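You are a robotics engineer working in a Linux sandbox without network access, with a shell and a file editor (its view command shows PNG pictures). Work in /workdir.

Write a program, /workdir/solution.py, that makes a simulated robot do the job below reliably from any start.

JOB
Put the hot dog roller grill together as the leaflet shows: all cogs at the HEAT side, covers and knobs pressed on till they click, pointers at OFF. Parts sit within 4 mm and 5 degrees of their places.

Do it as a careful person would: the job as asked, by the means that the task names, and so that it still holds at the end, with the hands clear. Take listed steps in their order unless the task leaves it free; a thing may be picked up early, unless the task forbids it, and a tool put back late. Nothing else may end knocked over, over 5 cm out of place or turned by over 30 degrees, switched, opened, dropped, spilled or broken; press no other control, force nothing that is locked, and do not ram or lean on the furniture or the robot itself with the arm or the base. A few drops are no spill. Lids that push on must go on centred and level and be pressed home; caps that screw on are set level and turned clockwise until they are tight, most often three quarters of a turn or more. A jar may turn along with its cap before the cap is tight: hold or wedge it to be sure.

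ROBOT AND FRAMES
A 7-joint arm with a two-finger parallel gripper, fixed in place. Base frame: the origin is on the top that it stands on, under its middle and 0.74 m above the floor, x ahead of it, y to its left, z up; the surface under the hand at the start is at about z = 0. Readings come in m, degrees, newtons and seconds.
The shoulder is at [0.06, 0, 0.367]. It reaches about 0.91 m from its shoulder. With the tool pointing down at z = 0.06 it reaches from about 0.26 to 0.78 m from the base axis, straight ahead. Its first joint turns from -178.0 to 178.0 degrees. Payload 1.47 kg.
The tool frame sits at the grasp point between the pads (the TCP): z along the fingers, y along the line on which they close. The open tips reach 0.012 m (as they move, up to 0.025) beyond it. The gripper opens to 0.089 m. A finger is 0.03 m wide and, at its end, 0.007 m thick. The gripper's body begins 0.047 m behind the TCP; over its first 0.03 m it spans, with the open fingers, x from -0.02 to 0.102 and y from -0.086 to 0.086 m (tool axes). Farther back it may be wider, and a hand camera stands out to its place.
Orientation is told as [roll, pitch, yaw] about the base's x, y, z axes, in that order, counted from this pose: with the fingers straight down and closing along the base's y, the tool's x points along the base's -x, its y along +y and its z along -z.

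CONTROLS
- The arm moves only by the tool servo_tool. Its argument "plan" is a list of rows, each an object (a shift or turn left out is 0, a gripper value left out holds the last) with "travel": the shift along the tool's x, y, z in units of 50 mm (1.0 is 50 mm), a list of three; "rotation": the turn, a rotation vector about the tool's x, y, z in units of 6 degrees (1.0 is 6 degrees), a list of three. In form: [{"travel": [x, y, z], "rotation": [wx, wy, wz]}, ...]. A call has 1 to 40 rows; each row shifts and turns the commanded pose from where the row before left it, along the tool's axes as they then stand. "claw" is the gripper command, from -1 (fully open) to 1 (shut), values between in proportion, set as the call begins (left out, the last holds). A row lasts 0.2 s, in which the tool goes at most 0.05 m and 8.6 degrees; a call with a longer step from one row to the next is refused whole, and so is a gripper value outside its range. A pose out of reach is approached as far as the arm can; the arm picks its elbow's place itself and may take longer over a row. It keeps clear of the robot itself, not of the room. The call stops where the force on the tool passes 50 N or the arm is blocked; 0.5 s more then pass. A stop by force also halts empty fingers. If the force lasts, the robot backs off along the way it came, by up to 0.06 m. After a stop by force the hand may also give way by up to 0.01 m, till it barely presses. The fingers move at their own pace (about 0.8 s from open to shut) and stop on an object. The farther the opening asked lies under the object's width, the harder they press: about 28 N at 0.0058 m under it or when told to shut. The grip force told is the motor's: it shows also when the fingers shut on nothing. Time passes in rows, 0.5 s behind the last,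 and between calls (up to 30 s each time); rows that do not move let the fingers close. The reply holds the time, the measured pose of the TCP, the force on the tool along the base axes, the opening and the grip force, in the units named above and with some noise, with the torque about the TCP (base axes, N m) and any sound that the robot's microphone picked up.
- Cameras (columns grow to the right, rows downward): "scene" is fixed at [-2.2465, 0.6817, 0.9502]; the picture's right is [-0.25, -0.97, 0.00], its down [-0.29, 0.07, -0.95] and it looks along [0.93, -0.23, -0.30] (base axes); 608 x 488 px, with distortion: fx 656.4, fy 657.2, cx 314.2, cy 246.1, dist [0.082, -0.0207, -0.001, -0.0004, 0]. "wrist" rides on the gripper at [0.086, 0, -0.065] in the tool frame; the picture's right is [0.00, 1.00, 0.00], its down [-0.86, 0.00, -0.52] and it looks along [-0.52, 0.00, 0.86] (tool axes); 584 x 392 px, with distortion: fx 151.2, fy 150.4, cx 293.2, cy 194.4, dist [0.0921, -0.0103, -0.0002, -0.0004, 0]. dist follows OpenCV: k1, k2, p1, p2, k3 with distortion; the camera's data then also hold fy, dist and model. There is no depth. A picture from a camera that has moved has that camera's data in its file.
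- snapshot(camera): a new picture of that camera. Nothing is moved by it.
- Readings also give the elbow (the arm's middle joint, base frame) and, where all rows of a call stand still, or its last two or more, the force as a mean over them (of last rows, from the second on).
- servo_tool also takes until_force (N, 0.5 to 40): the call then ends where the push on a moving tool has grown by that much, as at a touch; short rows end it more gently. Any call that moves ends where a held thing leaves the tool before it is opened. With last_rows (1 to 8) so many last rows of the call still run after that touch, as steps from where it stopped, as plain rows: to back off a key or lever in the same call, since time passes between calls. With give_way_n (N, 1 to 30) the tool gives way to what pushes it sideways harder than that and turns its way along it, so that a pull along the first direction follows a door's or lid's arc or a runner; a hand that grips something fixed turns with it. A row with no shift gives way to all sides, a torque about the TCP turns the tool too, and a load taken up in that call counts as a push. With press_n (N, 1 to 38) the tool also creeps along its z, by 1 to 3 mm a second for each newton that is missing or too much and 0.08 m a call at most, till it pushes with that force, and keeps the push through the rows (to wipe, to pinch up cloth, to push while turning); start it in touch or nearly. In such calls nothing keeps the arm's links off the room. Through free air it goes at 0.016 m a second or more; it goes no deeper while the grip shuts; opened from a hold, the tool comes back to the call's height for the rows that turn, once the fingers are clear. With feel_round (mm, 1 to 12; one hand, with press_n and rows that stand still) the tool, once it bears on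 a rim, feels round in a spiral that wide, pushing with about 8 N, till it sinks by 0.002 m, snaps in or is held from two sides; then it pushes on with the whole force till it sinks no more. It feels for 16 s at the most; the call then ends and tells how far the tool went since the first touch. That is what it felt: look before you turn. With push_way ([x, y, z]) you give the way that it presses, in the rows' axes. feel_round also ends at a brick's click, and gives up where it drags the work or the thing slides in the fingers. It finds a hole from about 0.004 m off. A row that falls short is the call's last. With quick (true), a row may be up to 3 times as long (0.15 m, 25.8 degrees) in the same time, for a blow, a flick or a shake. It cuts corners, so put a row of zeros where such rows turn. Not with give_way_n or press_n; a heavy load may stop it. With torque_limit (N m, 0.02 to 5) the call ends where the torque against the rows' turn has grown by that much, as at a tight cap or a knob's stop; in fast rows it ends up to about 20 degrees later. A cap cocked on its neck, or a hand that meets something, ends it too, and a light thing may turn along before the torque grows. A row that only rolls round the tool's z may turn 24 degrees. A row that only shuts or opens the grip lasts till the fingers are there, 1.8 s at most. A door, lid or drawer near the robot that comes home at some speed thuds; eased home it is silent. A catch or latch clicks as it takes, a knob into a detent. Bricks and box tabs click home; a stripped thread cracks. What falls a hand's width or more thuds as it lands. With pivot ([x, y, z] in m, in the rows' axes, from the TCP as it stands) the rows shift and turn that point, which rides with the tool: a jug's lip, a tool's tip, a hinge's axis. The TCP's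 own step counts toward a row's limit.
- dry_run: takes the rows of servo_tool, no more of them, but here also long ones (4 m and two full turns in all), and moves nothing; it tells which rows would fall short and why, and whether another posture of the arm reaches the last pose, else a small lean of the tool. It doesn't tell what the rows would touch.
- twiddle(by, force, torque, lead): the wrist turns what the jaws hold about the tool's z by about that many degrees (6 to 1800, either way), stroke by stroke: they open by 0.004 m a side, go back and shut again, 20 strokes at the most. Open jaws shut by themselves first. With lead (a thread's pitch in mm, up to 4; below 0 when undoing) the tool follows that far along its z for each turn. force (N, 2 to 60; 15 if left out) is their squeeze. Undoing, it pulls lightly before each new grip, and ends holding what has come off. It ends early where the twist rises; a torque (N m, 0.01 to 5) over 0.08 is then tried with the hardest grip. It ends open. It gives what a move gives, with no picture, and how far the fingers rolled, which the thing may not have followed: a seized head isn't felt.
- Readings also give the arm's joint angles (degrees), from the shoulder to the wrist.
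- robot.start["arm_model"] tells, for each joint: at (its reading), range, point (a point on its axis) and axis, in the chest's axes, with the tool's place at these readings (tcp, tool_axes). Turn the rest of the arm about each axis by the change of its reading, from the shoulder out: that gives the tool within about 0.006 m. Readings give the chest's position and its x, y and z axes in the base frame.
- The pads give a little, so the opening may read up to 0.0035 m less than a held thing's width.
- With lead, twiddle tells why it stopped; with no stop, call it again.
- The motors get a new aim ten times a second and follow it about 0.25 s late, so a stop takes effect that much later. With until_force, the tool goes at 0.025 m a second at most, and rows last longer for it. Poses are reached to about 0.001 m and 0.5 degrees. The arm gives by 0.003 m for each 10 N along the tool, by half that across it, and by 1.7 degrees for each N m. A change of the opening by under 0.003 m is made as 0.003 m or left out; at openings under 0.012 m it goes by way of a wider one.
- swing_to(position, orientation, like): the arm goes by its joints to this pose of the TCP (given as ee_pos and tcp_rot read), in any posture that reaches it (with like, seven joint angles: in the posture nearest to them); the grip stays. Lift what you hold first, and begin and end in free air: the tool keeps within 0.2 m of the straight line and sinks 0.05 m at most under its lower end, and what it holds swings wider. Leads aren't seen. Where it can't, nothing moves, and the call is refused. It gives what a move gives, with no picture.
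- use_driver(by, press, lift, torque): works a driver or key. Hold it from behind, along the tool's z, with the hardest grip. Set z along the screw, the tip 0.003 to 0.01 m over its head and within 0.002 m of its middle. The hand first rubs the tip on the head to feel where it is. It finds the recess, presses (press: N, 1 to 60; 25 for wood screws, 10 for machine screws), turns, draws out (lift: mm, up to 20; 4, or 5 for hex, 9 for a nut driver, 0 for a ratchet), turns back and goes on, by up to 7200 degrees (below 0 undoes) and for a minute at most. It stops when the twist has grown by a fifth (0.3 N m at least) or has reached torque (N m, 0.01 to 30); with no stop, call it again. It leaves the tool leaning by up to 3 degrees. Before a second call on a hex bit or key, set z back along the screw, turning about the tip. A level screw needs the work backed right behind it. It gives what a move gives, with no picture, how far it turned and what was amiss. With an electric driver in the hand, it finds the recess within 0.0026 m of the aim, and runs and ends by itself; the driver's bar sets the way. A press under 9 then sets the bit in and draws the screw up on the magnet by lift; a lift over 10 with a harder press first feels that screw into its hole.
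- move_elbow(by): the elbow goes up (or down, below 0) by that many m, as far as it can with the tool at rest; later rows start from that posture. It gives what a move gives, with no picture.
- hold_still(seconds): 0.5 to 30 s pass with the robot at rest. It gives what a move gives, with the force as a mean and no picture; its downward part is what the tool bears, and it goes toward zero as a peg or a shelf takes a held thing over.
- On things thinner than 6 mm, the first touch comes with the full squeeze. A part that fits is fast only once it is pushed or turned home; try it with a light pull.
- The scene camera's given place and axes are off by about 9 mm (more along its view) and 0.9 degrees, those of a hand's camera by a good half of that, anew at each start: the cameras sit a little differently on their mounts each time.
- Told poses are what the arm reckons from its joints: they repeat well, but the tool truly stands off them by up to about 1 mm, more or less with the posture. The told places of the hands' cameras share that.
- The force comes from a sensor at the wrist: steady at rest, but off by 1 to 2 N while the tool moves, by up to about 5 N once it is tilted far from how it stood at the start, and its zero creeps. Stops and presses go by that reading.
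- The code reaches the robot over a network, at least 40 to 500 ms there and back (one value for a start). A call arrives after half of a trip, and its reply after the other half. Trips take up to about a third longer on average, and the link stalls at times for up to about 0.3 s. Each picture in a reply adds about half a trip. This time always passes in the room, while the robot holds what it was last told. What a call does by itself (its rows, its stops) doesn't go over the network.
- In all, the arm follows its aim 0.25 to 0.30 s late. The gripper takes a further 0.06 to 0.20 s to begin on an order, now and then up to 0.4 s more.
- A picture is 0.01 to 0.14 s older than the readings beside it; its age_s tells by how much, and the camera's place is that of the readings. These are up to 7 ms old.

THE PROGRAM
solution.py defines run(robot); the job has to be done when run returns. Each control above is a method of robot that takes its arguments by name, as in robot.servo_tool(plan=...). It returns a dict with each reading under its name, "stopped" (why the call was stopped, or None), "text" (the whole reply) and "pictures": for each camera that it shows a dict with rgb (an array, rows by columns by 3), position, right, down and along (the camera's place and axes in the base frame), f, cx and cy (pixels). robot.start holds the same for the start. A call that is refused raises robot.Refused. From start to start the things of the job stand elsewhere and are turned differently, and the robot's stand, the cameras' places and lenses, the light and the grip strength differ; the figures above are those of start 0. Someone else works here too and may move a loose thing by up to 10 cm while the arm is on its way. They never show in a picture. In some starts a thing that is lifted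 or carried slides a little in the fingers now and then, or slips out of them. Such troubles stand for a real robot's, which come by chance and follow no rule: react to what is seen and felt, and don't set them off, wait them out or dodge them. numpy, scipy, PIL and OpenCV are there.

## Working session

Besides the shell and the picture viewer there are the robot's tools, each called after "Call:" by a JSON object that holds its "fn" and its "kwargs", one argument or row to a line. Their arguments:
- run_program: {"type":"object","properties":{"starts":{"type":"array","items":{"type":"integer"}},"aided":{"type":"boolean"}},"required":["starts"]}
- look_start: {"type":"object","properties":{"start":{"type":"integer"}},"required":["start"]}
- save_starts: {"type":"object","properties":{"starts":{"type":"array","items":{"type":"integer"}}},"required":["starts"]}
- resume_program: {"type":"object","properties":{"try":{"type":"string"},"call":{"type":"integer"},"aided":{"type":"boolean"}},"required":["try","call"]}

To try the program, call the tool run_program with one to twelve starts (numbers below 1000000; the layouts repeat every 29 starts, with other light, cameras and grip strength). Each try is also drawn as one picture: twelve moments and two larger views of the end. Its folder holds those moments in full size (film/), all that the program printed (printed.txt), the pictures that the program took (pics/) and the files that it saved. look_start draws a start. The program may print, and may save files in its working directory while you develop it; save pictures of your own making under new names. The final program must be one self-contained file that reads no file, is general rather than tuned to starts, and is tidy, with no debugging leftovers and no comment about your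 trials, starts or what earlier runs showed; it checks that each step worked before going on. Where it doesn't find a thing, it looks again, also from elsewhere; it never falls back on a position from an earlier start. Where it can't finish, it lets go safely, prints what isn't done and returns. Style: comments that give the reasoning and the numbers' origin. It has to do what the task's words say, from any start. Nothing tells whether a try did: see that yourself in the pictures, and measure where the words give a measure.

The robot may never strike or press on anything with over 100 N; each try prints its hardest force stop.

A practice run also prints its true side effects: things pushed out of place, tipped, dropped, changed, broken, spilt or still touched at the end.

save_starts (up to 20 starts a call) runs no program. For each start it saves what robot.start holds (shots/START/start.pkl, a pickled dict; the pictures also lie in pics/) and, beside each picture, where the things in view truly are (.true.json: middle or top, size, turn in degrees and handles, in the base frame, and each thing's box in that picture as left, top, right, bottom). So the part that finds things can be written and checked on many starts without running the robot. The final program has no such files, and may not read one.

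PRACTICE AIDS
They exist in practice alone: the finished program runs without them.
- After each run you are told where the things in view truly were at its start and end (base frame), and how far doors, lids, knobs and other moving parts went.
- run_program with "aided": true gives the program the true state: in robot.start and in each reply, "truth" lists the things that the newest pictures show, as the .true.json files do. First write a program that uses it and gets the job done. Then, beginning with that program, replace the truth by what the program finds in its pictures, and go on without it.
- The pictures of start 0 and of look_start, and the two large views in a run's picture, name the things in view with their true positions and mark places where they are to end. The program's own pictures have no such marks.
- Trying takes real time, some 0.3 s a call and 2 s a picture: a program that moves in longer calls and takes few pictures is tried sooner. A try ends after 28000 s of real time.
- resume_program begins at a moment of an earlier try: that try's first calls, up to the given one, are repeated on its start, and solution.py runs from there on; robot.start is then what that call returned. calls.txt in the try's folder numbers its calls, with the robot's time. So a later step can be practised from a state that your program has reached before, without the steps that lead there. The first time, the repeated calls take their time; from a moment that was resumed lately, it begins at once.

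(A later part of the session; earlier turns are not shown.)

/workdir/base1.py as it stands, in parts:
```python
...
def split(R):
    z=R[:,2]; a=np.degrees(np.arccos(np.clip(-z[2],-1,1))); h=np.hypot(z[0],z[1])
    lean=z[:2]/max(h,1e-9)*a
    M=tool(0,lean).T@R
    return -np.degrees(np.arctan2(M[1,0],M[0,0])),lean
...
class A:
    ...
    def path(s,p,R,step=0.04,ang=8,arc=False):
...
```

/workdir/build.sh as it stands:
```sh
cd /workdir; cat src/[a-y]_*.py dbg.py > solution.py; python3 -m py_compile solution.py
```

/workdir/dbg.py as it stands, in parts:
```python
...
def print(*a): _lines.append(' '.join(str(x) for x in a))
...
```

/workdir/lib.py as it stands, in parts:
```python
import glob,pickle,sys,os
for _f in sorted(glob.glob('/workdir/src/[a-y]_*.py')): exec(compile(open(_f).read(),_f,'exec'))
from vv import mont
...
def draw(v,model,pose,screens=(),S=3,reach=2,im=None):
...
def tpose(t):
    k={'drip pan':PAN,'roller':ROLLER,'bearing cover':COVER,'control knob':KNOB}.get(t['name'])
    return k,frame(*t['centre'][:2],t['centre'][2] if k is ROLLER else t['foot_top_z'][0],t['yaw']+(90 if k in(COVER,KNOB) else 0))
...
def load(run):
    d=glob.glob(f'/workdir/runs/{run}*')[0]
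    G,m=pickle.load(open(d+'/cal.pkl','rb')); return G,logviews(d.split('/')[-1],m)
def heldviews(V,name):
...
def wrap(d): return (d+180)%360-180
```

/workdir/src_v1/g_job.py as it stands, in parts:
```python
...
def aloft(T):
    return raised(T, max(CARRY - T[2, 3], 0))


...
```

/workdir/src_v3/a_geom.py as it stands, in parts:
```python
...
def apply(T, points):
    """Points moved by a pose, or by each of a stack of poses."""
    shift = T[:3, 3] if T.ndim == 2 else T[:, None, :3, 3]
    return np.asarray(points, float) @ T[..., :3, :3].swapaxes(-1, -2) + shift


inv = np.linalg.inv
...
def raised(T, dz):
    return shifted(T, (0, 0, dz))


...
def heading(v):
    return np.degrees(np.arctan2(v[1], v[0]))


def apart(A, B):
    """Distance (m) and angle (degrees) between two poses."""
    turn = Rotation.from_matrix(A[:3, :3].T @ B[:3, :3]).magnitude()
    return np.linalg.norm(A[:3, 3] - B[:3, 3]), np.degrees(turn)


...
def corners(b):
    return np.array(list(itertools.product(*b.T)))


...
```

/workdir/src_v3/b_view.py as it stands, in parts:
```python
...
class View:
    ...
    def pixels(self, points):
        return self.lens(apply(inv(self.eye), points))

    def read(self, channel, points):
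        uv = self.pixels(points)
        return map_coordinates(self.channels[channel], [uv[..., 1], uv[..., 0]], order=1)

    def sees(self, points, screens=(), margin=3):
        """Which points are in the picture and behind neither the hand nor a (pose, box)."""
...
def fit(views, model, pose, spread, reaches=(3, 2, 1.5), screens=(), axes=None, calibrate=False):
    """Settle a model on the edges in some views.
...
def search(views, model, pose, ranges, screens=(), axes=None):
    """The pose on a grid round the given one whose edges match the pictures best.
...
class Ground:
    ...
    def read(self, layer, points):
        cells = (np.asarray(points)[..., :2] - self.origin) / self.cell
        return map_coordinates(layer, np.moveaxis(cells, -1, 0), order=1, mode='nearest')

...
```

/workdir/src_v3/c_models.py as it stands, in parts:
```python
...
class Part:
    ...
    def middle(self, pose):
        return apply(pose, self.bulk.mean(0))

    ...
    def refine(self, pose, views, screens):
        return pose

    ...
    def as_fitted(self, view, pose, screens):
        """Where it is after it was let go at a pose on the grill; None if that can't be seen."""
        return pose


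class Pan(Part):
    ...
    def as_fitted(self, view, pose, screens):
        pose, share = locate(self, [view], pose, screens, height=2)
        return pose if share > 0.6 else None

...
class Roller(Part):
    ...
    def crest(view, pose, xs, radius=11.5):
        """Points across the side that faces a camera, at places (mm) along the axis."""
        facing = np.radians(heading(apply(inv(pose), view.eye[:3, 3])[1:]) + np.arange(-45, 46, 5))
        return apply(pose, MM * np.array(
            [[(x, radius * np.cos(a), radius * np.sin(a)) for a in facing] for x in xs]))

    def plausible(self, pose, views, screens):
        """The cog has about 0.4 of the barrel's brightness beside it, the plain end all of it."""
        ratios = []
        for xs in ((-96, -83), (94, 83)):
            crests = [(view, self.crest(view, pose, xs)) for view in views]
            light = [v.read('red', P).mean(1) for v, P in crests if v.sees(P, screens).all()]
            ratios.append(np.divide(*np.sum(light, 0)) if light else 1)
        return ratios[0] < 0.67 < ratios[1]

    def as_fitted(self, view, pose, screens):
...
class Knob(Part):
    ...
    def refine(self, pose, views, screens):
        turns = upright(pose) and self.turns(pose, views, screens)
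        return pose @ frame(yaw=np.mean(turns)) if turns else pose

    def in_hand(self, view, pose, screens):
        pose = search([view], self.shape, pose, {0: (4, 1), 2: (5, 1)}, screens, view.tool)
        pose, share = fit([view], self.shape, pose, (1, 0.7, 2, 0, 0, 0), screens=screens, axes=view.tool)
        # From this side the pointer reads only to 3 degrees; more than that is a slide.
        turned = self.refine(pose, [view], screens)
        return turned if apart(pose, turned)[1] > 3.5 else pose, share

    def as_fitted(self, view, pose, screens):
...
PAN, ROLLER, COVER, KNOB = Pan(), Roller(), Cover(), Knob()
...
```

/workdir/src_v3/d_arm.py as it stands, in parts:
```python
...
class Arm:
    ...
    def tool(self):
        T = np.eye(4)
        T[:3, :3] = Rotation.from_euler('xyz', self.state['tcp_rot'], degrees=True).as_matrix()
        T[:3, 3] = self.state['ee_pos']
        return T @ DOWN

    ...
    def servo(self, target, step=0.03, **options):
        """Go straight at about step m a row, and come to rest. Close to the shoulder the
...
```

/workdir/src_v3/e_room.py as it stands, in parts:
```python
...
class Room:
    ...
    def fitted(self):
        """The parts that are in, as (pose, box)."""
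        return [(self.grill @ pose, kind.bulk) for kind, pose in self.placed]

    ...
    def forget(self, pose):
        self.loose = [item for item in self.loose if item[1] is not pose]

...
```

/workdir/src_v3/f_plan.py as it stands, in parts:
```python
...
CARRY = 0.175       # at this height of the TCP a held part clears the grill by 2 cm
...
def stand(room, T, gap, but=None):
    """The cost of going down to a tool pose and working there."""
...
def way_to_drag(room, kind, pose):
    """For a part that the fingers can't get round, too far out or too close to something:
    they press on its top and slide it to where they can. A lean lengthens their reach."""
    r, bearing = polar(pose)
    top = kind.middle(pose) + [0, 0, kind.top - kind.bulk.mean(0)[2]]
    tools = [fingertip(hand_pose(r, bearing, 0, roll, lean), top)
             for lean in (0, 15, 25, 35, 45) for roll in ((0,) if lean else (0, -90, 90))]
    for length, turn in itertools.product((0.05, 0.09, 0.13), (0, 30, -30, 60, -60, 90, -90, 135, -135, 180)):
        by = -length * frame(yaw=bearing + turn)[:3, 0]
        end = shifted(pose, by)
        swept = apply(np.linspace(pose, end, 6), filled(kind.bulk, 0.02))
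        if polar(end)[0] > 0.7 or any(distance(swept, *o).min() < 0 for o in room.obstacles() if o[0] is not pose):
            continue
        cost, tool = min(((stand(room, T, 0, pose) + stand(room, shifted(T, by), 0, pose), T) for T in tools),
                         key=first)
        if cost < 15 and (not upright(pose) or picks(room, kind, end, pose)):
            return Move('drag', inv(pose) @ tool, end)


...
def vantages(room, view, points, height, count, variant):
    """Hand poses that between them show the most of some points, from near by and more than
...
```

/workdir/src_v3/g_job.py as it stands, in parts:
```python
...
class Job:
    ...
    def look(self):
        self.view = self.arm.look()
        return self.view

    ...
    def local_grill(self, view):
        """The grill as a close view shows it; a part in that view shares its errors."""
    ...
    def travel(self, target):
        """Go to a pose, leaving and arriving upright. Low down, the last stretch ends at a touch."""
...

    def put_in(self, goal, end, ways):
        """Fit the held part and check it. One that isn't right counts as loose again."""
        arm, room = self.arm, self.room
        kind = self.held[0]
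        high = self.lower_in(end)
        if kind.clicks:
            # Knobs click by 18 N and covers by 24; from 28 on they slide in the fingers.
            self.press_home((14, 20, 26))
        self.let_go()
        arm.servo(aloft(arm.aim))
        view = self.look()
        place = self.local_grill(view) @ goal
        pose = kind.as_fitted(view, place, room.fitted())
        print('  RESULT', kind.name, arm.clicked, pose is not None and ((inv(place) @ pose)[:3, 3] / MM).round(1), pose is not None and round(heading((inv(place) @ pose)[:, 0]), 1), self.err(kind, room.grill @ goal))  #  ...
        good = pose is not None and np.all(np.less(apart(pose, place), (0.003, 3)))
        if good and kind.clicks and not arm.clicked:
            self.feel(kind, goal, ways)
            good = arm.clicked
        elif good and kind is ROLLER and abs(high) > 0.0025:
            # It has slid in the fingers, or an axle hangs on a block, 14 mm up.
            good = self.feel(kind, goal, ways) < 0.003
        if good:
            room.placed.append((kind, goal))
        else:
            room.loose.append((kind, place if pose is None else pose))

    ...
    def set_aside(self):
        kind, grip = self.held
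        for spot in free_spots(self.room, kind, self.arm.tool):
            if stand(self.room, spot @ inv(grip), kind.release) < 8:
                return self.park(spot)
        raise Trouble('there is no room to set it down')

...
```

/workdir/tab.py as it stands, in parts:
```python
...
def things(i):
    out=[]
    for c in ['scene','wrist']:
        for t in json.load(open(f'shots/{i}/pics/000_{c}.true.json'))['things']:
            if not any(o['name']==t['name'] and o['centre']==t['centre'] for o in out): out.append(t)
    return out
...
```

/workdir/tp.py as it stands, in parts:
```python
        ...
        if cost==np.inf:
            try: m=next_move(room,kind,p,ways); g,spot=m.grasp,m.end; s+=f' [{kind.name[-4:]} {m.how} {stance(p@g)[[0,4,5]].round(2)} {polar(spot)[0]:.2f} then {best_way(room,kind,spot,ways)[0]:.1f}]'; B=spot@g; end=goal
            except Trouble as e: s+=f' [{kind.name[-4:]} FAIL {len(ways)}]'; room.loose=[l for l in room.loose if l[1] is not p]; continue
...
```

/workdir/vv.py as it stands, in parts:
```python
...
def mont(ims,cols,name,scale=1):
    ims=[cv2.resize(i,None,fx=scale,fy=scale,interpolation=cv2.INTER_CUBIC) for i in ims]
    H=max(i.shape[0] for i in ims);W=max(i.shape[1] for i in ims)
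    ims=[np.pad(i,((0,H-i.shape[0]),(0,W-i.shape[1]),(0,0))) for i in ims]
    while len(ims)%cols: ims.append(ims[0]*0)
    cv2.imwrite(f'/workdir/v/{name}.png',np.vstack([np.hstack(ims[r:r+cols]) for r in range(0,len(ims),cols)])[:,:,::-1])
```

```bash
cd /workdir && awk '/== control knob 9/{c++} c==1' runs/026_start33/trace.txt | cut -c1-230 | head -70;  awk '/== control knob 9/{c++} c==1' runs/026_start36/trace.txt | grep -v "^  #" | cut -c1-230 | head -70; awk '/== control knob 9/{c++} c==1||c==2' runs/026_start35/trace.txt | grep -v "^  #" | cut -c1-230 | head -70
```

```text
== control knob 9
  #251 swing  t455 [382.8 -174.1 175.4] [-0.4 -0.5 172.8] F[0.0 -0.2 0.1] M[0.04 -0.01 -0.02] g40.0 q[-26 -3 -2 149 0 35 -21]  
  #252 swing  t457 [341.4 -388.0 175.2] [0.0 0.1 170.6] F[-0.3 0.0 0.2] M[0.01 -0.04 -0.01] g40.0 q[-53 15 -2 126 1 39 -45]  
  #253 servo plan=12 until=8 t461 [340.6 -388.7 128.5] [0.0 0.1 170.6] F[0.2 -0.2 -0.2] M[0.04 0.03 -0.01] g40.0 q[-53 21 -2 126 1 32 -46]  
  #254 snap
  refind [-1.1  1.5  0. ] -2.8 1.0 0.99 TRUE[1.1 -0.6 0.0] yaw0.4 tilt0
  plan fit [0.48 -54.09 0.03 -47.21 0.00 0.00] [0.24 59.17 0.08 44.37 0.00 0.00]
  #255 servo plan=1 claw=0.01 t463 [340.6 -388.6 128.4] [0.0 0.1 170.6] F[0.2 0.0 0.4] M[0.01 0.03 -0.01] g44.0 q[-53 21 -2 126 1 32 -46]  
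  #256 servo plan=5 t465 [340.2 -386.8 62.8] [-0.1 -0.1 173.1] F[0.1 -0.2 0.4] M[0.03 0.02 -0.01] g44.0 q[-53 31 -1 126 1 24 -48]  
  #257 snap
  refind [-0. -0.  0.] -2.3 1.0 0.97 TRUE[1.2 -0.5 0.0] yaw2.1 tilt0
  #258 servo plan=3 t467 [340.6 -386.8 57.5] [-0.1 0.0 173.1] F[0.2 -0.4 0.1] M[0.07 0.02 -0.01] g44.0 q[-53 31 -1 126 1 23 -48]  
  #259 servo plan=8 until=5 t469 [340.4 -386.9 27.9] [-0.1 -0.1 173.1] F[-0.3 -0.3 0.4] M[0.06 -0.05 -0.01] g44.0 q[-53 36 -1 124 1 20 -48]  
  #260 servo plan=1 claw=1.0 t471 [340.3 -387.0 27.8] [-0.1 -0.1 172.8] F[0.1 -0.1 0.4] M[0.02 0.00 -0.01] g30.8 q[-53 36 -1 124 1 20 -48]  
  #261 servo plan=6 t473 [340.4 -387.1 47.7] [-0.1 -0.1 172.8] F[0.2 0.1 -0.3] M[0.00 0.03 -0.01] g30.8 q[-53 33 -1 125 1 22 -48]  
  #262 snap
  grip [ 0.7 -0.2 -0.9] [ 0.  0. -0.] 0.78 TRUE[-0.0 0.1 0.8] yaw0.2 tilt0
  route [(0.48, -54, 82), (0.25, -26, 82), (0.25, -26, 82), (0.25, -26, 158), (0.24, 59, 158)]
  #263 servo plan=4 t476 [340.3 -386.7 82.2] [-0.1 -0.1 172.8] F[0.0 -0.2 0.4] M[0.03 0.00 -0.01] g30.8 q[-53 28 -1 126 1 26 -48]  
  #264 swing  t478 [345.8 -282.6 81.9] [0.1 0.0 -177.6] F[0.0 -0.4 0.0] M[0.06 0.00 -0.01] g30.8 q[-46 18 1 143 -2 18 -46]  
  #265 swing  t479 [325.9 -188.7 81.9] [0.2 0.0 -168.4] F[0.2 -0.4 0.0] M[0.07 0.01 -0.01] g30.8 q[-35 10 -0 158 -0 12 -47]  
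  #266 swing  t481 [284.8 -109.5 82.0] [0.1 0.0 -159.0] F[0.7 -0.5 0.3] M[0.08 0.09 -0.01] g30.8 q[-30 1 4 172 -1 7 -46]  
  #267 servo plan=6 t483 [285.5 -108.9 157.7] [0.1 0.0 -159.0] F[-0.3 -0.4 0.0] M[0.07 -0.05 0.00] g30.8 q[-26 -24 -0 172 -0 31 -46]  
  #268 swing  t485 [306.9 11.2 158.2] [0.0 -0.2 -160.8] F[0.1 -0.3 0.0] M[0.04 0.01 -0.01] g30.8 q[2 -25 0 173 0 32 -17]  
  #269 swing  t487 [269.5 125.6 158.3] [0.0 -0.2 -163.1] F[0.3 -0.6 0.0] M[0.09 0.03 -0.01] g30.8 q[30 -26 1 173 1 32 14]  
  #270 swing  t488 [183.1 206.2 157.7] [0.0 -0.1 -165.4] F[0.3 -0.3 -0.3] M[0.05 0.04 -0.01] g30.8 q[58 -27 2 174 2 32 44]  
  #271 servo plan=8 until=8 t491 [183.3 206.3 130.0] [0.0 -0.1 -165.4] F[0.2 -0.4 0.5] M[0.07 0.02 0.00] g30.8 q[58 -18 2 175 2 23 43]  
  #272 snap
  grip [ 3.7 -0.3 -5.5] [ 0.  0. -0.] 0.46 TRUE[-3.4 0.1 5.6] yaw0.4 tilt0
  local grill [0.3 0.3 0.7] -0.04 0.95 165
  #273 servo plan=3 t492 [179.7 204.4 122.4] [0.0 -0.1 -165.4] F[0.1 -0.1 0.2] M[0.02 0.01 0.00] g30.8 q[58 -16 2 176 2 20 44]  
  #274 servo plan=30 until=6 give_=2 t497 [180.3 205.2 88.2] [0.0 -0.1 -165.4] F[0.2 -0.3 0.3] M[0.05 0.03 0.00] g30.8 q[57 -3 3 175 2 9 44] stopped in row 19: TOUCH 
  touch at [-0.2  0.4 15.8] 0.2
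  #275 servo plan=4 t498 [179.3 204.8 125.1] [0.0 -0.1 -165.4] F[0.0 -0.4 0.4] M[0.06 -0.01 0.00] g30.8 q[58 -17 3 176 3 22 43]  
  #276 snap
  grip [ 2.8 -0.2 -4. ] [0. 0. 0.] 0.45 TRUE[-6.4 0.8 9.7] yaw1.4 tilt1
  local grill [0.1 0.2 0.8] -0.03 0.95 166
  #277 servo plan=3 t500 [178.0 203.8 119.3] [0.0 -0.1 -165.4] F[0.0 -0.4 0.2] M[0.06 0.00 0.00] g30.5 q[58 -15 3 176 3 19 44]  
  #278 servo plan=30 until=6 give_=2 t504 [178.4 203.7 89.2] [0.0 -0.1 -165.4] F[0.1 -0.2 0.2] M[0.06 0.00 0.01] g30.5 q[57 -4 4 175 2 9 44] stopped in row 17: TOUCH 
  touch at [ 0.4  0.2 20.6] 0.2
  #279 servo plan=4 t506 [177.0 204.6 120.5] [0.0 -0.1 -165.4] F[0.1 -0.5 0.3] M[0.09 0.01 0.00] g30.5 q[57 -16 4 176 3 20 44]  
  #280 snap
  grip [ 2.9 -0.1 -4.1] [ 0.  0. -0.] 0.39 TRUE[-9.0 0.8 15.3] yaw5.4 tilt2
  local grill [0.2 0.3 0.9] -0.01 0.95 166
  #281 servo plan=3 t508 [176.2 204.5 118.0] [0.0 -0.1 -165.4] F[0.0 0.1 0.2] M[0.00 0.00 0.00] g30.5 q[58 -15 4 176 3 19 44]  
  #282 servo plan=30 until=6 give_=2 t512 [176.5 205.1 88.5] [0.0 -0.1 -165.4] F[0.2 -0.5 0.4] M[0.09 0.02 0.00] g30.5 q[57 -4 5 175 2 9 44] stopped in row 17: TOUCH 
  touch at [-1.   0.6 19.8] 0.2
Trouble with the control knob: it does not go in.
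== control knob 9
  refind [0.1 0.5 0. ] 1.8 1.0 0.98 TRUE[-0.2 -0.6 0.0] yaw-2.1 tilt0
  plan fit [0.64 -71.06 0.03 -10.77 0.00 0.00] [0.21 -53.45 0.08 101.76 0.00 0.00]
  refind [-0.3  0.1  0. ] 0.7 1.0 0.95 TRUE[0.1 -0.7 0.0] yaw-2.4 tilt0
  grip [ 0.6  0.4 -0.5] [ 0. -0.  0.] 0.85 TRUE[-0.4 -0.5 0.9] yaw-1.1 tilt0
  route [(0.65, -71, 82), (0.47, -71, 82), (0.47, -71, 158), (0.35, -71, 158), (0.21, -53, 158)]
  grip [ 2.7 -0.4 -2.8] [-0. -0. -0.] 0.68 TRUE[-2.7 -0.6 3.5] yaw-1.0 tilt0
  local grill [-0.2  0.4  0.1] 0.05 1.0 188
  touch at [ 0.2 -0.5 12.7] 0.2
  grip [-1.8  0.   2. ] [-0.   0.   4.1] 0.68 TRUE[-0.9 -0.3 1.2] yaw3.1 tilt6
  local grill [-0.2  0.5  0.1] 0.06 1.0 174
  touch at [ 0.1 -0.7  7.9] 0.3
  grip [-1.4  0.   0.8] [0. 0. 0.] 0.65 TRUE[-0.1 -0.3 0.6] yaw3.4 tilt9
  local grill [-0.5  0.4  0.1] 0.05 1.0 176
  touch at [0.1 1.4 7.4] 0.3
Trouble with the control knob: it does not go in.
== control knob 9
  refind [0.2 0.8 0. ] -5.2 1.0 1.0 TRUE[0.1 -0.6 0.0] yaw1.3 tilt0
  plan fit [0.41 -72.33 0.03 -156.43 11.00 -4.80] [0.15 41.29 0.08 -5.32 -11.95 -1.11]
  refind [0.1 0.  0. ] -2.7 1.0 1.0 TRUE[0.1 -0.6 0.0] yaw2.6 tilt0
  grip [ 0.8  0.  -0.2] [-0.  0.  0.] 0.98 TRUE[-0.2 0.0 0.3] yaw-1.2 tilt0
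  route [(0.41, -72, 85), (0.25, -72, 85), (0.23, -54, 85), (0.23, -54, 161), (0.15, 41, 161)]
  grip [ 4.1  0.2 -2.5] [0. 0. 0.] 0.38 TRUE[-4.3 0.1 4.0] yaw-2.7 tilt4
  local grill [-0.8  0.6  0.3] 0.13 0.91 163
  touch at [-0.5  0.7  2.8] 0.1
  local grill [-0.7  0.6  0.4] 0.12 0.93 187
    fitted 0.54 []
  RESULT control knob True False False TRUE[0.8 0.5 -0.4] yaw-3.6 tilt0
== control knob 9
  refind [ 0.4  0.1 -0. ] -3.6 1.0 0.8 TRUE[-0.1 -0.1 -0.8] yaw-0.2 tilt0
  plan fit [0.15 39.91 0.08 35.20 -9.81 6.92] [0.15 39.96 0.08 33.35 -10.02 6.60]
  refind [ 0.1 -0.  -0. ] -1.9 1.0 0.88 TRUE[-0.2 -0.1 -0.8] yaw0.2 tilt0
  grip [ 3.2  0.1 -4.5] [-0. -0. -0.] 0.41 TRUE[-3.7 -0.5 5.4] yaw0.6 tilt0
  route [(0.15, 40, 158), (0.14, 41, 158), (0.14, 41, 158)]
  grip [ 4.  -0.1 -0.9] [ 0. -0. -0.] 0.5 TRUE[-7.3 -0.5 6.0] yaw0.6 tilt0
  local grill [0.2 0.  0.1] 0.07 0.98 108
  touch at [ 0.7  0.  14.1] 0.3
  grip [-1.1 -0.   0.9] [ 0. -0. -0.] 0.52 TRUE[-6.6 0.0 4.6] yaw-0.4 tilt3
  local grill [0.6 0.1 0.3] 0.03 0.92 110
  touch at [-0.1  0.2 13.5] 0.2
  grip [ 1.9 -0.2 -1.3] [ 0. -0. -0.] 0.41 TRUE[-8.3 -0.4 5.9] yaw-0.4 tilt4
  local grill [ 0.4 -0.1  0.2] 0.14 0.92 109
  touch at [-0.2 -0.6 13.5] 0.3
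Trouble with the control knob: it does not go in.
```

```bash
cd /workdir && cat vv.py; cat > t21.py <<'E'
from lib import *
G,V=load('026_start30'); ks=list(V); print(ks[:20])
ims=[]
for k in ks[13:22]:
    v=V[k]
    if v.tool[2,3]>0.16: continue
    T=[tpose(t)[1] for t in v.truth if t['name']=='roller']
    p=min(T,key=lambda p:np.linalg.norm(p[:3,3]-v.tool[:3,3]))
    im=draw(v,ROLLER.edges,p,S=2)
    for xs in ((-96,-83),(94,83)):
        P=ROLLER.crest(v,p,xs); print(k,xs,v.sees(P).all(),v.read('red',P).mean(1))
        for u in v.pixels(P).reshape(-1,2): cv2.circle(im,tuple((u*2).astype(int)),1,(255,255,0))
    ims.append(im)
mont(ims[:2],'a',2)
E
python3 t21.py
```

```text
import pickle,cv2,numpy as np,sys
def pic(run,n): return pickle.load(open(f'runs/{run}/{n}.pkl','rb'))['pictures']['wrist']
def mont(ims,cols,name,scale=1):
    ims=[cv2.resize(i,None,fx=scale,fy=scale,interpolation=cv2.INTER_CUBIC) for i in ims]
    H=max(i.shape[0] for i in ims);W=max(i.shape[1] for i in ims)
    ims=[np.pad(i,((0,H-i.shape[0]),(0,W-i.shape[1]),(0,0))) for i in ims]
    while len(ims)%cols: ims.append(ims[0]*0)
    cv2.imwrite(f'/workdir/v/{name}.png',np.vstack([np.hstack(ims[r:r+cols]) for r in range(0,len(ims),cols)])[:,:,::-1])
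[0, 5, 8, 12, 15, 18, 21, 24, 28, 31, 36, 43, 49, 53, 57, 60, 63, 66, 71, 75]
53 (-96, -83) False [ 39.243496 116.894005]
53 (94, 83) True [140.48956 141.27698]
66 (-96, -83) False [ 29.937956 111.81783 ]
66 (94, 83) True [132.49135 133.86792]
83 (-96, -83) False [ 29.856163 106.92654 ]
83 (94, 83) True [129.59906 130.66917]Traceback (most recent call last):
  File "/workdir/t21.py", line 14, in <module>
    mont(ims[:2],'a',2)
    ~~~~^^^^^^^^^^^^^^^
  File "/workdir/vv.py", line 7, in mont
    while len(ims)%cols: ims.append(ims[0]*0)
          ~~~~~~~~^~~~~
TypeError: unsupported operand type(s) for %: 'int' and 'str'
```

```bash
cd /workdir && sed -i "s/mont(ims\[:2\],'a',2)/mont(ims[:1],1,'a')/" t21.py && python3 t21.py >/dev/null; cat > t22.py <<'E'
from lib import *
ims=[]
for run,ks in (('026_start33',(262,272,276)),('026_start35',()),('026_start36',())):
    G,V=load(run)
    for i,v,p,t in heldviews(V,'control knob')[:3]:
        im=draw(v,KNOB.shape,p,S=4)
        c=(v.pixels(KNOB.middle(p))*4).astype(int)
        ims.append(im[max(c[1]-170,0):c[1]+170,c[0]-220:c[0]+220])
mont(ims,3,'b')
E
python3 t22.py
```

```text
(no output)
```

View /workdir/v/a.png

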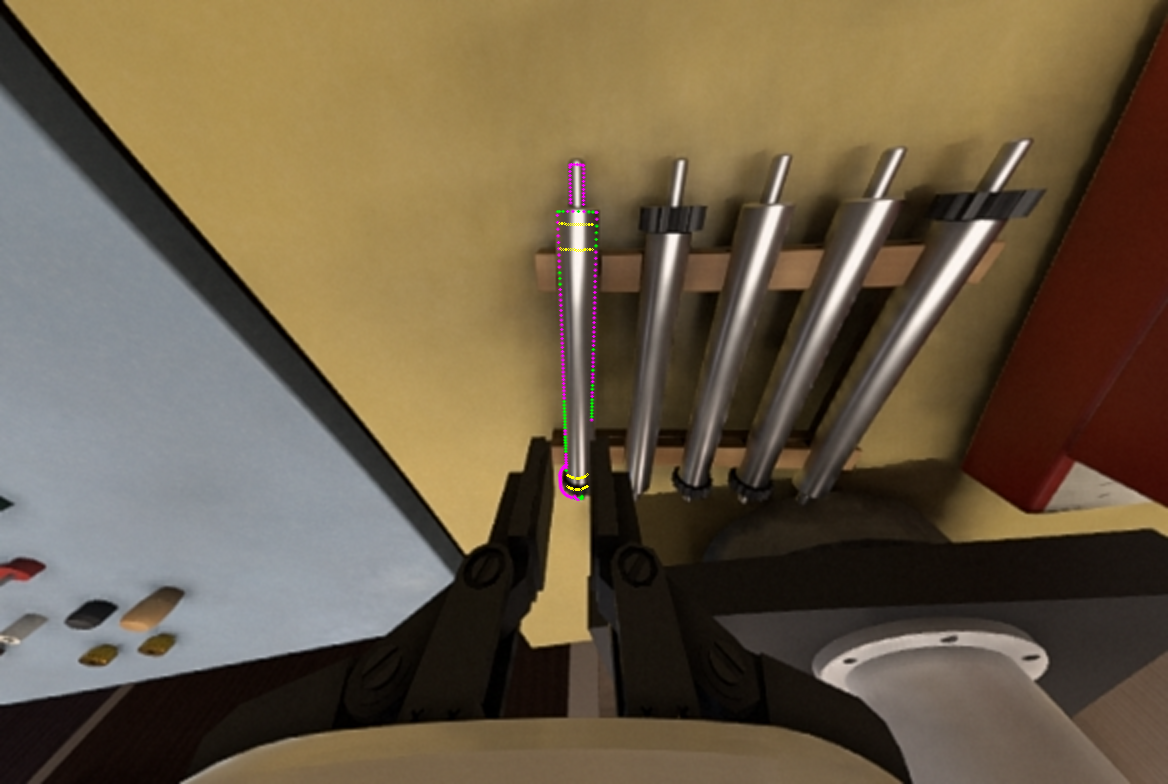

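View /workdir/v/b.png

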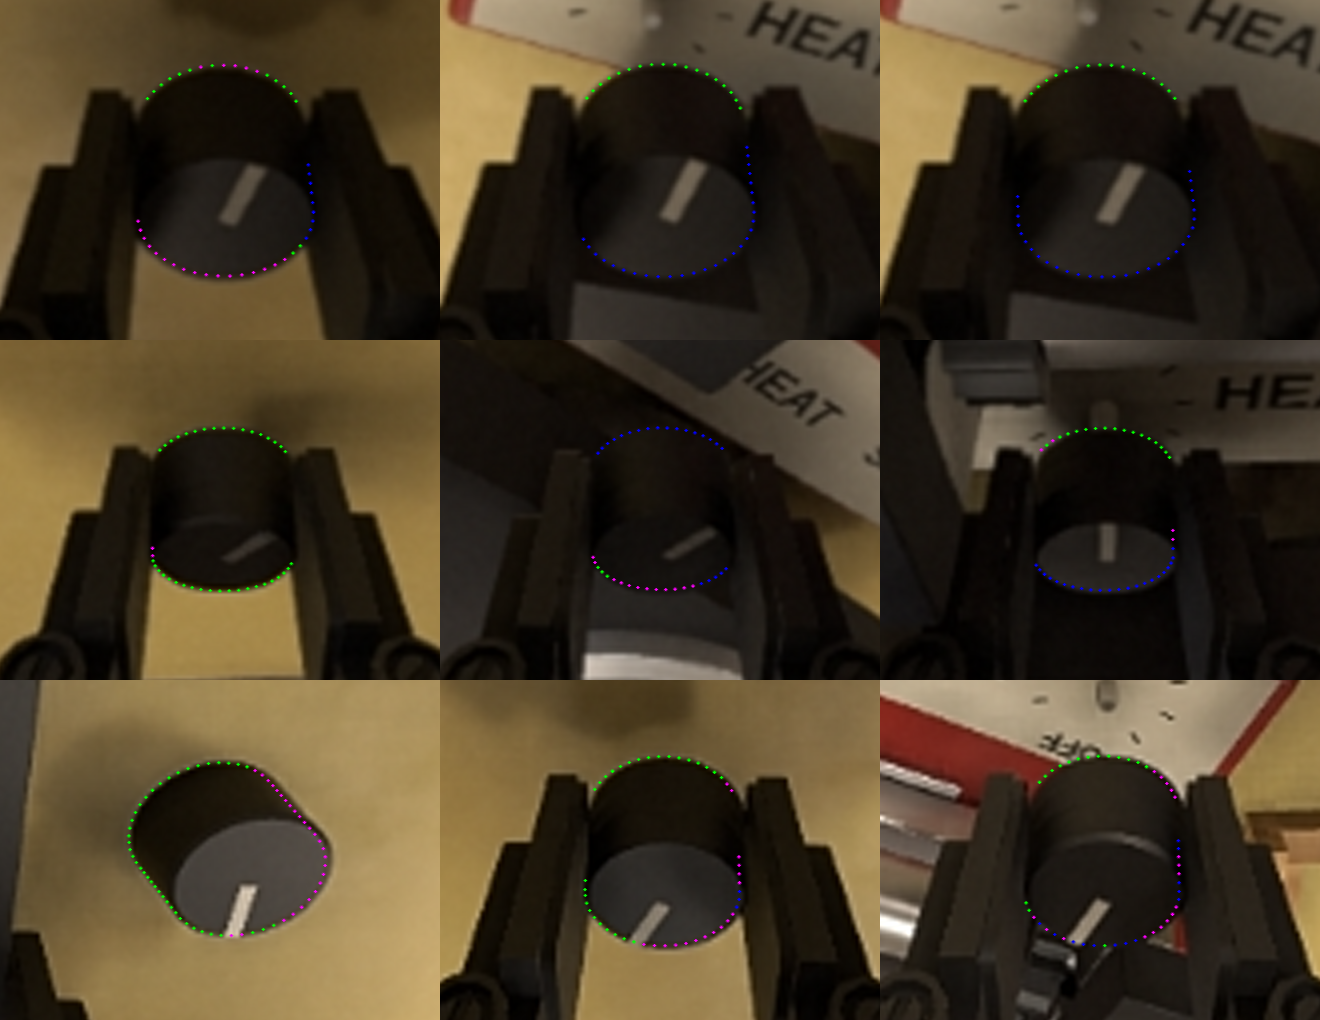

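```bash
cd /workdir && ls runs | tr '\n' ' '; cat > t23.py <<'E'
from lib import *
for d in sorted(glob.glob('runs/01[5-8]_*')+glob.glob('runs/026_*')):
    run=d.split('/')[-1]
    try: G,V=load(run)
    except Exception as e: continue
    for name in ('control knob','bearing cover','roller','drip pan'):
        H=heldviews(V,name)
        for (i,v,p,t),(j,w,q,u) in zip(H,H[1:]):
            if any(i<k<j for k in V): continue
            a=apply(inv(v.tool),t['centre']); b=apply(inv(w.tool),u['centre'])
            dy=wrap((u['yaw']-heading(w.tool[:,0]))-(t['yaw']-heading(v.tool[:,0])))
            if np.linalg.norm(a-b)>0.0016 or abs(dy)>2.1: print(run,name[-5:],i,j,'d',((b-a)*1000).round(1),'yaw',round(dy,1),'tilt',t['tilt'],u['tilt'],'pitch',round(np.degrees(np.arcsin(v.tool[2,0]))))
E
python3 t23.py
```

```text
002_start1 004_start4 005_start2 006_start2 007_start9 008_start12 009_start23 010_start23 011_start23 012_start23 013_start23 014_start23 015_start30 015_start35 015_start41 015_start53 016_start30 017_start30 017_start35 018_start30 018_start33 018_start35 018_start36 019_start35 020_start30 021_start35 022_start30 023_start33 024_start36 025_start36 026_start30 026_start33 026_start35 026_start36 016_start30 p pan 36 43 d [-1.5 -0.   5.1] yaw 0.6 tilt 0 2 pitch 0
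017_start30 cover 325 330 d [-0.9  1.2  1. ] yaw 0.7 tilt 0 0 pitch 0
017_start30 p pan 36 41 d [-0.7 -0.3  8. ] yaw 0.2 tilt 1 3 pitch 0
017_start35 p pan 37 42 d [ 1.  -1.5 16.2] yaw 0.1 tilt 1 6 pitch 0
017_start35 p pan 42 44 d [-1.   1.1 -8.2] yaw -0.1 tilt 6 4 pitch 0
017_start35 p pan 44 48 d [ 0.6 -0.7  7.1] yaw 0.6 tilt 4 3 pitch -3
017_start35 p pan 48 52 d [-0.1 -1.6  6.2] yaw -0.6 tilt 3 3 pitch 1
017_start35 p pan 101 111 d [-0.4 -0.4  5.9] yaw 0.9 tilt 1 2 pitch 0
018_start30  knob 364 376 d [-0.3 -0.1  1.7] yaw -0.3 tilt 0 1 pitch -6
018_start30  knob 458 471 d [-1.9  1.   0.3] yaw 0.3 tilt 0 0 pitch 30
018_start30 cover 255 266 d [0.3 1.2 1.7] yaw 0.3 tilt 0 1 pitch 0
018_start30 cover 286 296 d [-1.   0.9  1.3] yaw -0.1 tilt 0 0 pitch 0
018_start30 oller 195 204 d [-0.3 -0.2  4.4] yaw 0.4 tilt 12 12 pitch 0
018_start33  knob 264 275 d [ 1.  -0.9 -1.2] yaw 0.1 tilt 0 0 pitch 0
018_start33  knob 337 348 d [-0.2 -1.   2.4] yaw -8.8 tilt 0 3 pitch -15
018_start33 oller 63 72 d [-0.1  1.4  0.8] yaw -1.1 tilt 2 4 pitch 0
026_start33  knob 276 280 d [ 0.3 -0.1  1.4] yaw 4.0 tilt 1 2 pitch 0
026_start35 p pan 37 45 d [-0.2 -0.9 13.1] yaw -0.1 tilt 1 6 pitch 0
```

```bash
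cd /workdir && python3 - <<'E'
import re
def sub(f,a,b):
    s=open(f).read(); assert s.count(a)==1,(f,a,s.count(a)); open(f,'w').write(s.replace(a,b))
sub('src/c_models.py','''        ratios = []
        for xs in ((-96, -83), (94, 83)):
            crests = [(view, self.crest(view, pose, xs)) for view in views]
            light = [v.read('red', P).mean(1) for v, P in crests if v.sees(P, screens).all()]
            ratios.append(np.divide(*np.sum(light, 0)) if light else 1)
        return ratios[0] < 0.67 < ratios[1]
''','''        right = []
        for xs in ((-96, -83), (94, 83)):
            crests = [(view, self.crest(view, pose, xs)) for view in views]
            light = [v.read('red', P).mean(1) for v, P in crests if v.sees(P, screens).all()]
            if light:
                right.append((np.divide(*np.sum(light, 0)) < 0.67) == (xs[0] < 0))
        return bool(right) and all(right)
''')
sub('src/c_models.py','''        pose = search([view], self.shape, pose, {0: (4, 1), 2: (5, 1)}, screens, view.tool)
        pose, share = fit([view], self.shape, pose, (1, 0.7, 2, 0, 0, 0), screens=screens, axes=view.tool)
        # From this side the pointer reads only to 3 degrees; more than that is a slide.
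        turned = self.refine(pose, [view], screens)
        return turned if apart(pose, turned)[1] > 3.5 else pose, share
''','''        """It slides mainly by turning. From this side its pointer reads only to 3 degrees."""
        turned = self.refine(pose, [view], screens)
        return turned if apart(pose, turned)[1] > 3.5 else pose, 1.0
''')
sub('src/g_job.py','''        arm.servo(aloft(arm.aim))
        view = self.look()
        place = self.local_grill(view) @ goal
        pose = kind.as_fitted(view, place, room.fitted())
''','''        place, pose = self.inspect(kind, goal)
''')
sub('src/g_job.py','''    def put_in(self, goal, end, ways):''','''    def inspect(self, kind, goal):
        """A part's place on the grill and its pose there, as seen from above the spot where it
        was let go or else from two others. The pose is None if none of them shows it."""
        room = self.room
        for k in range(3):
            if k == 1:
                others = vantages(room, self.view, apply(place, corners(kind.bulk)), CARRY, 2, self.surveys)
            self.travel(others[k - 1] if k else aloft(self.arm.aim))
            place = self.local_grill(self.look()) @ goal
            pose = kind.as_fitted(self.view, place, room.fitted())
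            if pose is not None:
                break
        return place, pose

    def put_in(self, goal, end, ways):''')
sub('src/g_job.py','''stand(self.room, spot @ inv(grip), kind.release) < 8''','''stand(self.room, raised(spot, 0.01) @ inv(grip), kind.release) < 8''')
E
sh build.sh; python3 tp.py 25 28; python3 - <<'E'
import sys; sys.path.insert(0,'/workdir')
from tab import things
for i in (25,28):
    for t in things(i):
        if t['name'] in('bearing cover','grill leaflet','roller grill','control knob'): print(i,t['name'],t['centre'],t['yaw'])
E
```

```text
25: 0.0 0.8 4.9 4.2 4.6 4.4 0.1 [over FAIL 4] 3.3 7.6 36s
28: 0.0 0.7 5.0 4.6 4.6 8.8 1.0 [over drag [0.67 0.   0.  ] 0.62 then inf] 0.8 7.7 43s
25 roller grill [0.392, 0.018, 0.055] -43.0
25 bearing cover [0.661, -0.129, 0.008] -127.0
25 control knob [0.668, -0.375, 0.01] 157.0
25 bearing cover [0.829, -0.029, 0.008] 48.0
25 control knob [0.786, -0.289, 0.01] -1.0
25 grill leaflet [0.607, 0.22, 0.133] -45.0
28 roller grill [0.278, -0.262, 0.055] -91.0
28 bearing cover [0.359, -0.566, 0.008] 0.0
28 control knob [-0.019, -0.662, 0.01] 14.0
28 bearing cover [0.412, -0.565, 0.008] 0.0
28 control knob [0.327, -0.739, 0.01] 164.0
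28 grill leaflet [0.542, -0.367, 0.133] -90.0
```

```bash
cd /workdir && python3 - <<'E'
def sub(f,a,b):
    s=open(f).read(); assert s.count(a)==1,(f,a,s.count(a)); open(f,'w').write(s.replace(a,b))
sub('src/f_plan.py','''itertools.product((0.05, 0.09, 0.13), (0, 30, -30, 60, -60, 90, -90, 135, -135, 180)):''','''itertools.product((0.05, 0.09, 0.13, 0.17), sorted(range(-165, 181, 15), key=abs)):''')
sub('tp.py','''g,spot=m.grasp,m.end; s+=''','''g,spot=m.grasp,m.end; room.forget(p); s+=''')
E
cat > ed.py <<'E'
def sub(f,a,b):
    f='/workdir/src/'+{'a':'a_geom','b':'b_view','c':'c_models','d':'d_arm','e':'e_room','f':'f_plan','g':'g_job'}.get(f,f)+'.py'
    s=open(f).read(); assert s.count(a)==1,(f,a,s.count(a)); open(f,'w').write(s.replace(a,b))
E
cat > sm.sh <<'E'
# short summary of runs
for d in "$@"; do for f in /workdir/runs/$d*/trace.txt; do echo "--- $(basename $(dirname $f))"; grep -E "^==|Trouble|DROP|FINAL|Not done|felt|plan (park|drag)|RESULT.*False False|REFUSED" $f | awk '/^==/{p=$NF;next}{print "["p"] "$0}' | sed 's/Trouble with the //' | cut -c1-210 | uniq -c | sed 's/^ *1 //'; done; done
E
sh build.sh; python3 tp.py 25 28
```

```text
25: 0.0 0.8 4.9 4.2 4.6 4.4 0.1 [over drag [ 0.77 25.    0.  ] 0.68 then 0.5] 3.3 8.1 37s
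28: 0.0 0.7 5.0 4.6 4.6 8.8 1.0 [over drag [0.67 0.   0.  ] 0.62 then 0.1] 0.8 7.7 44s
```

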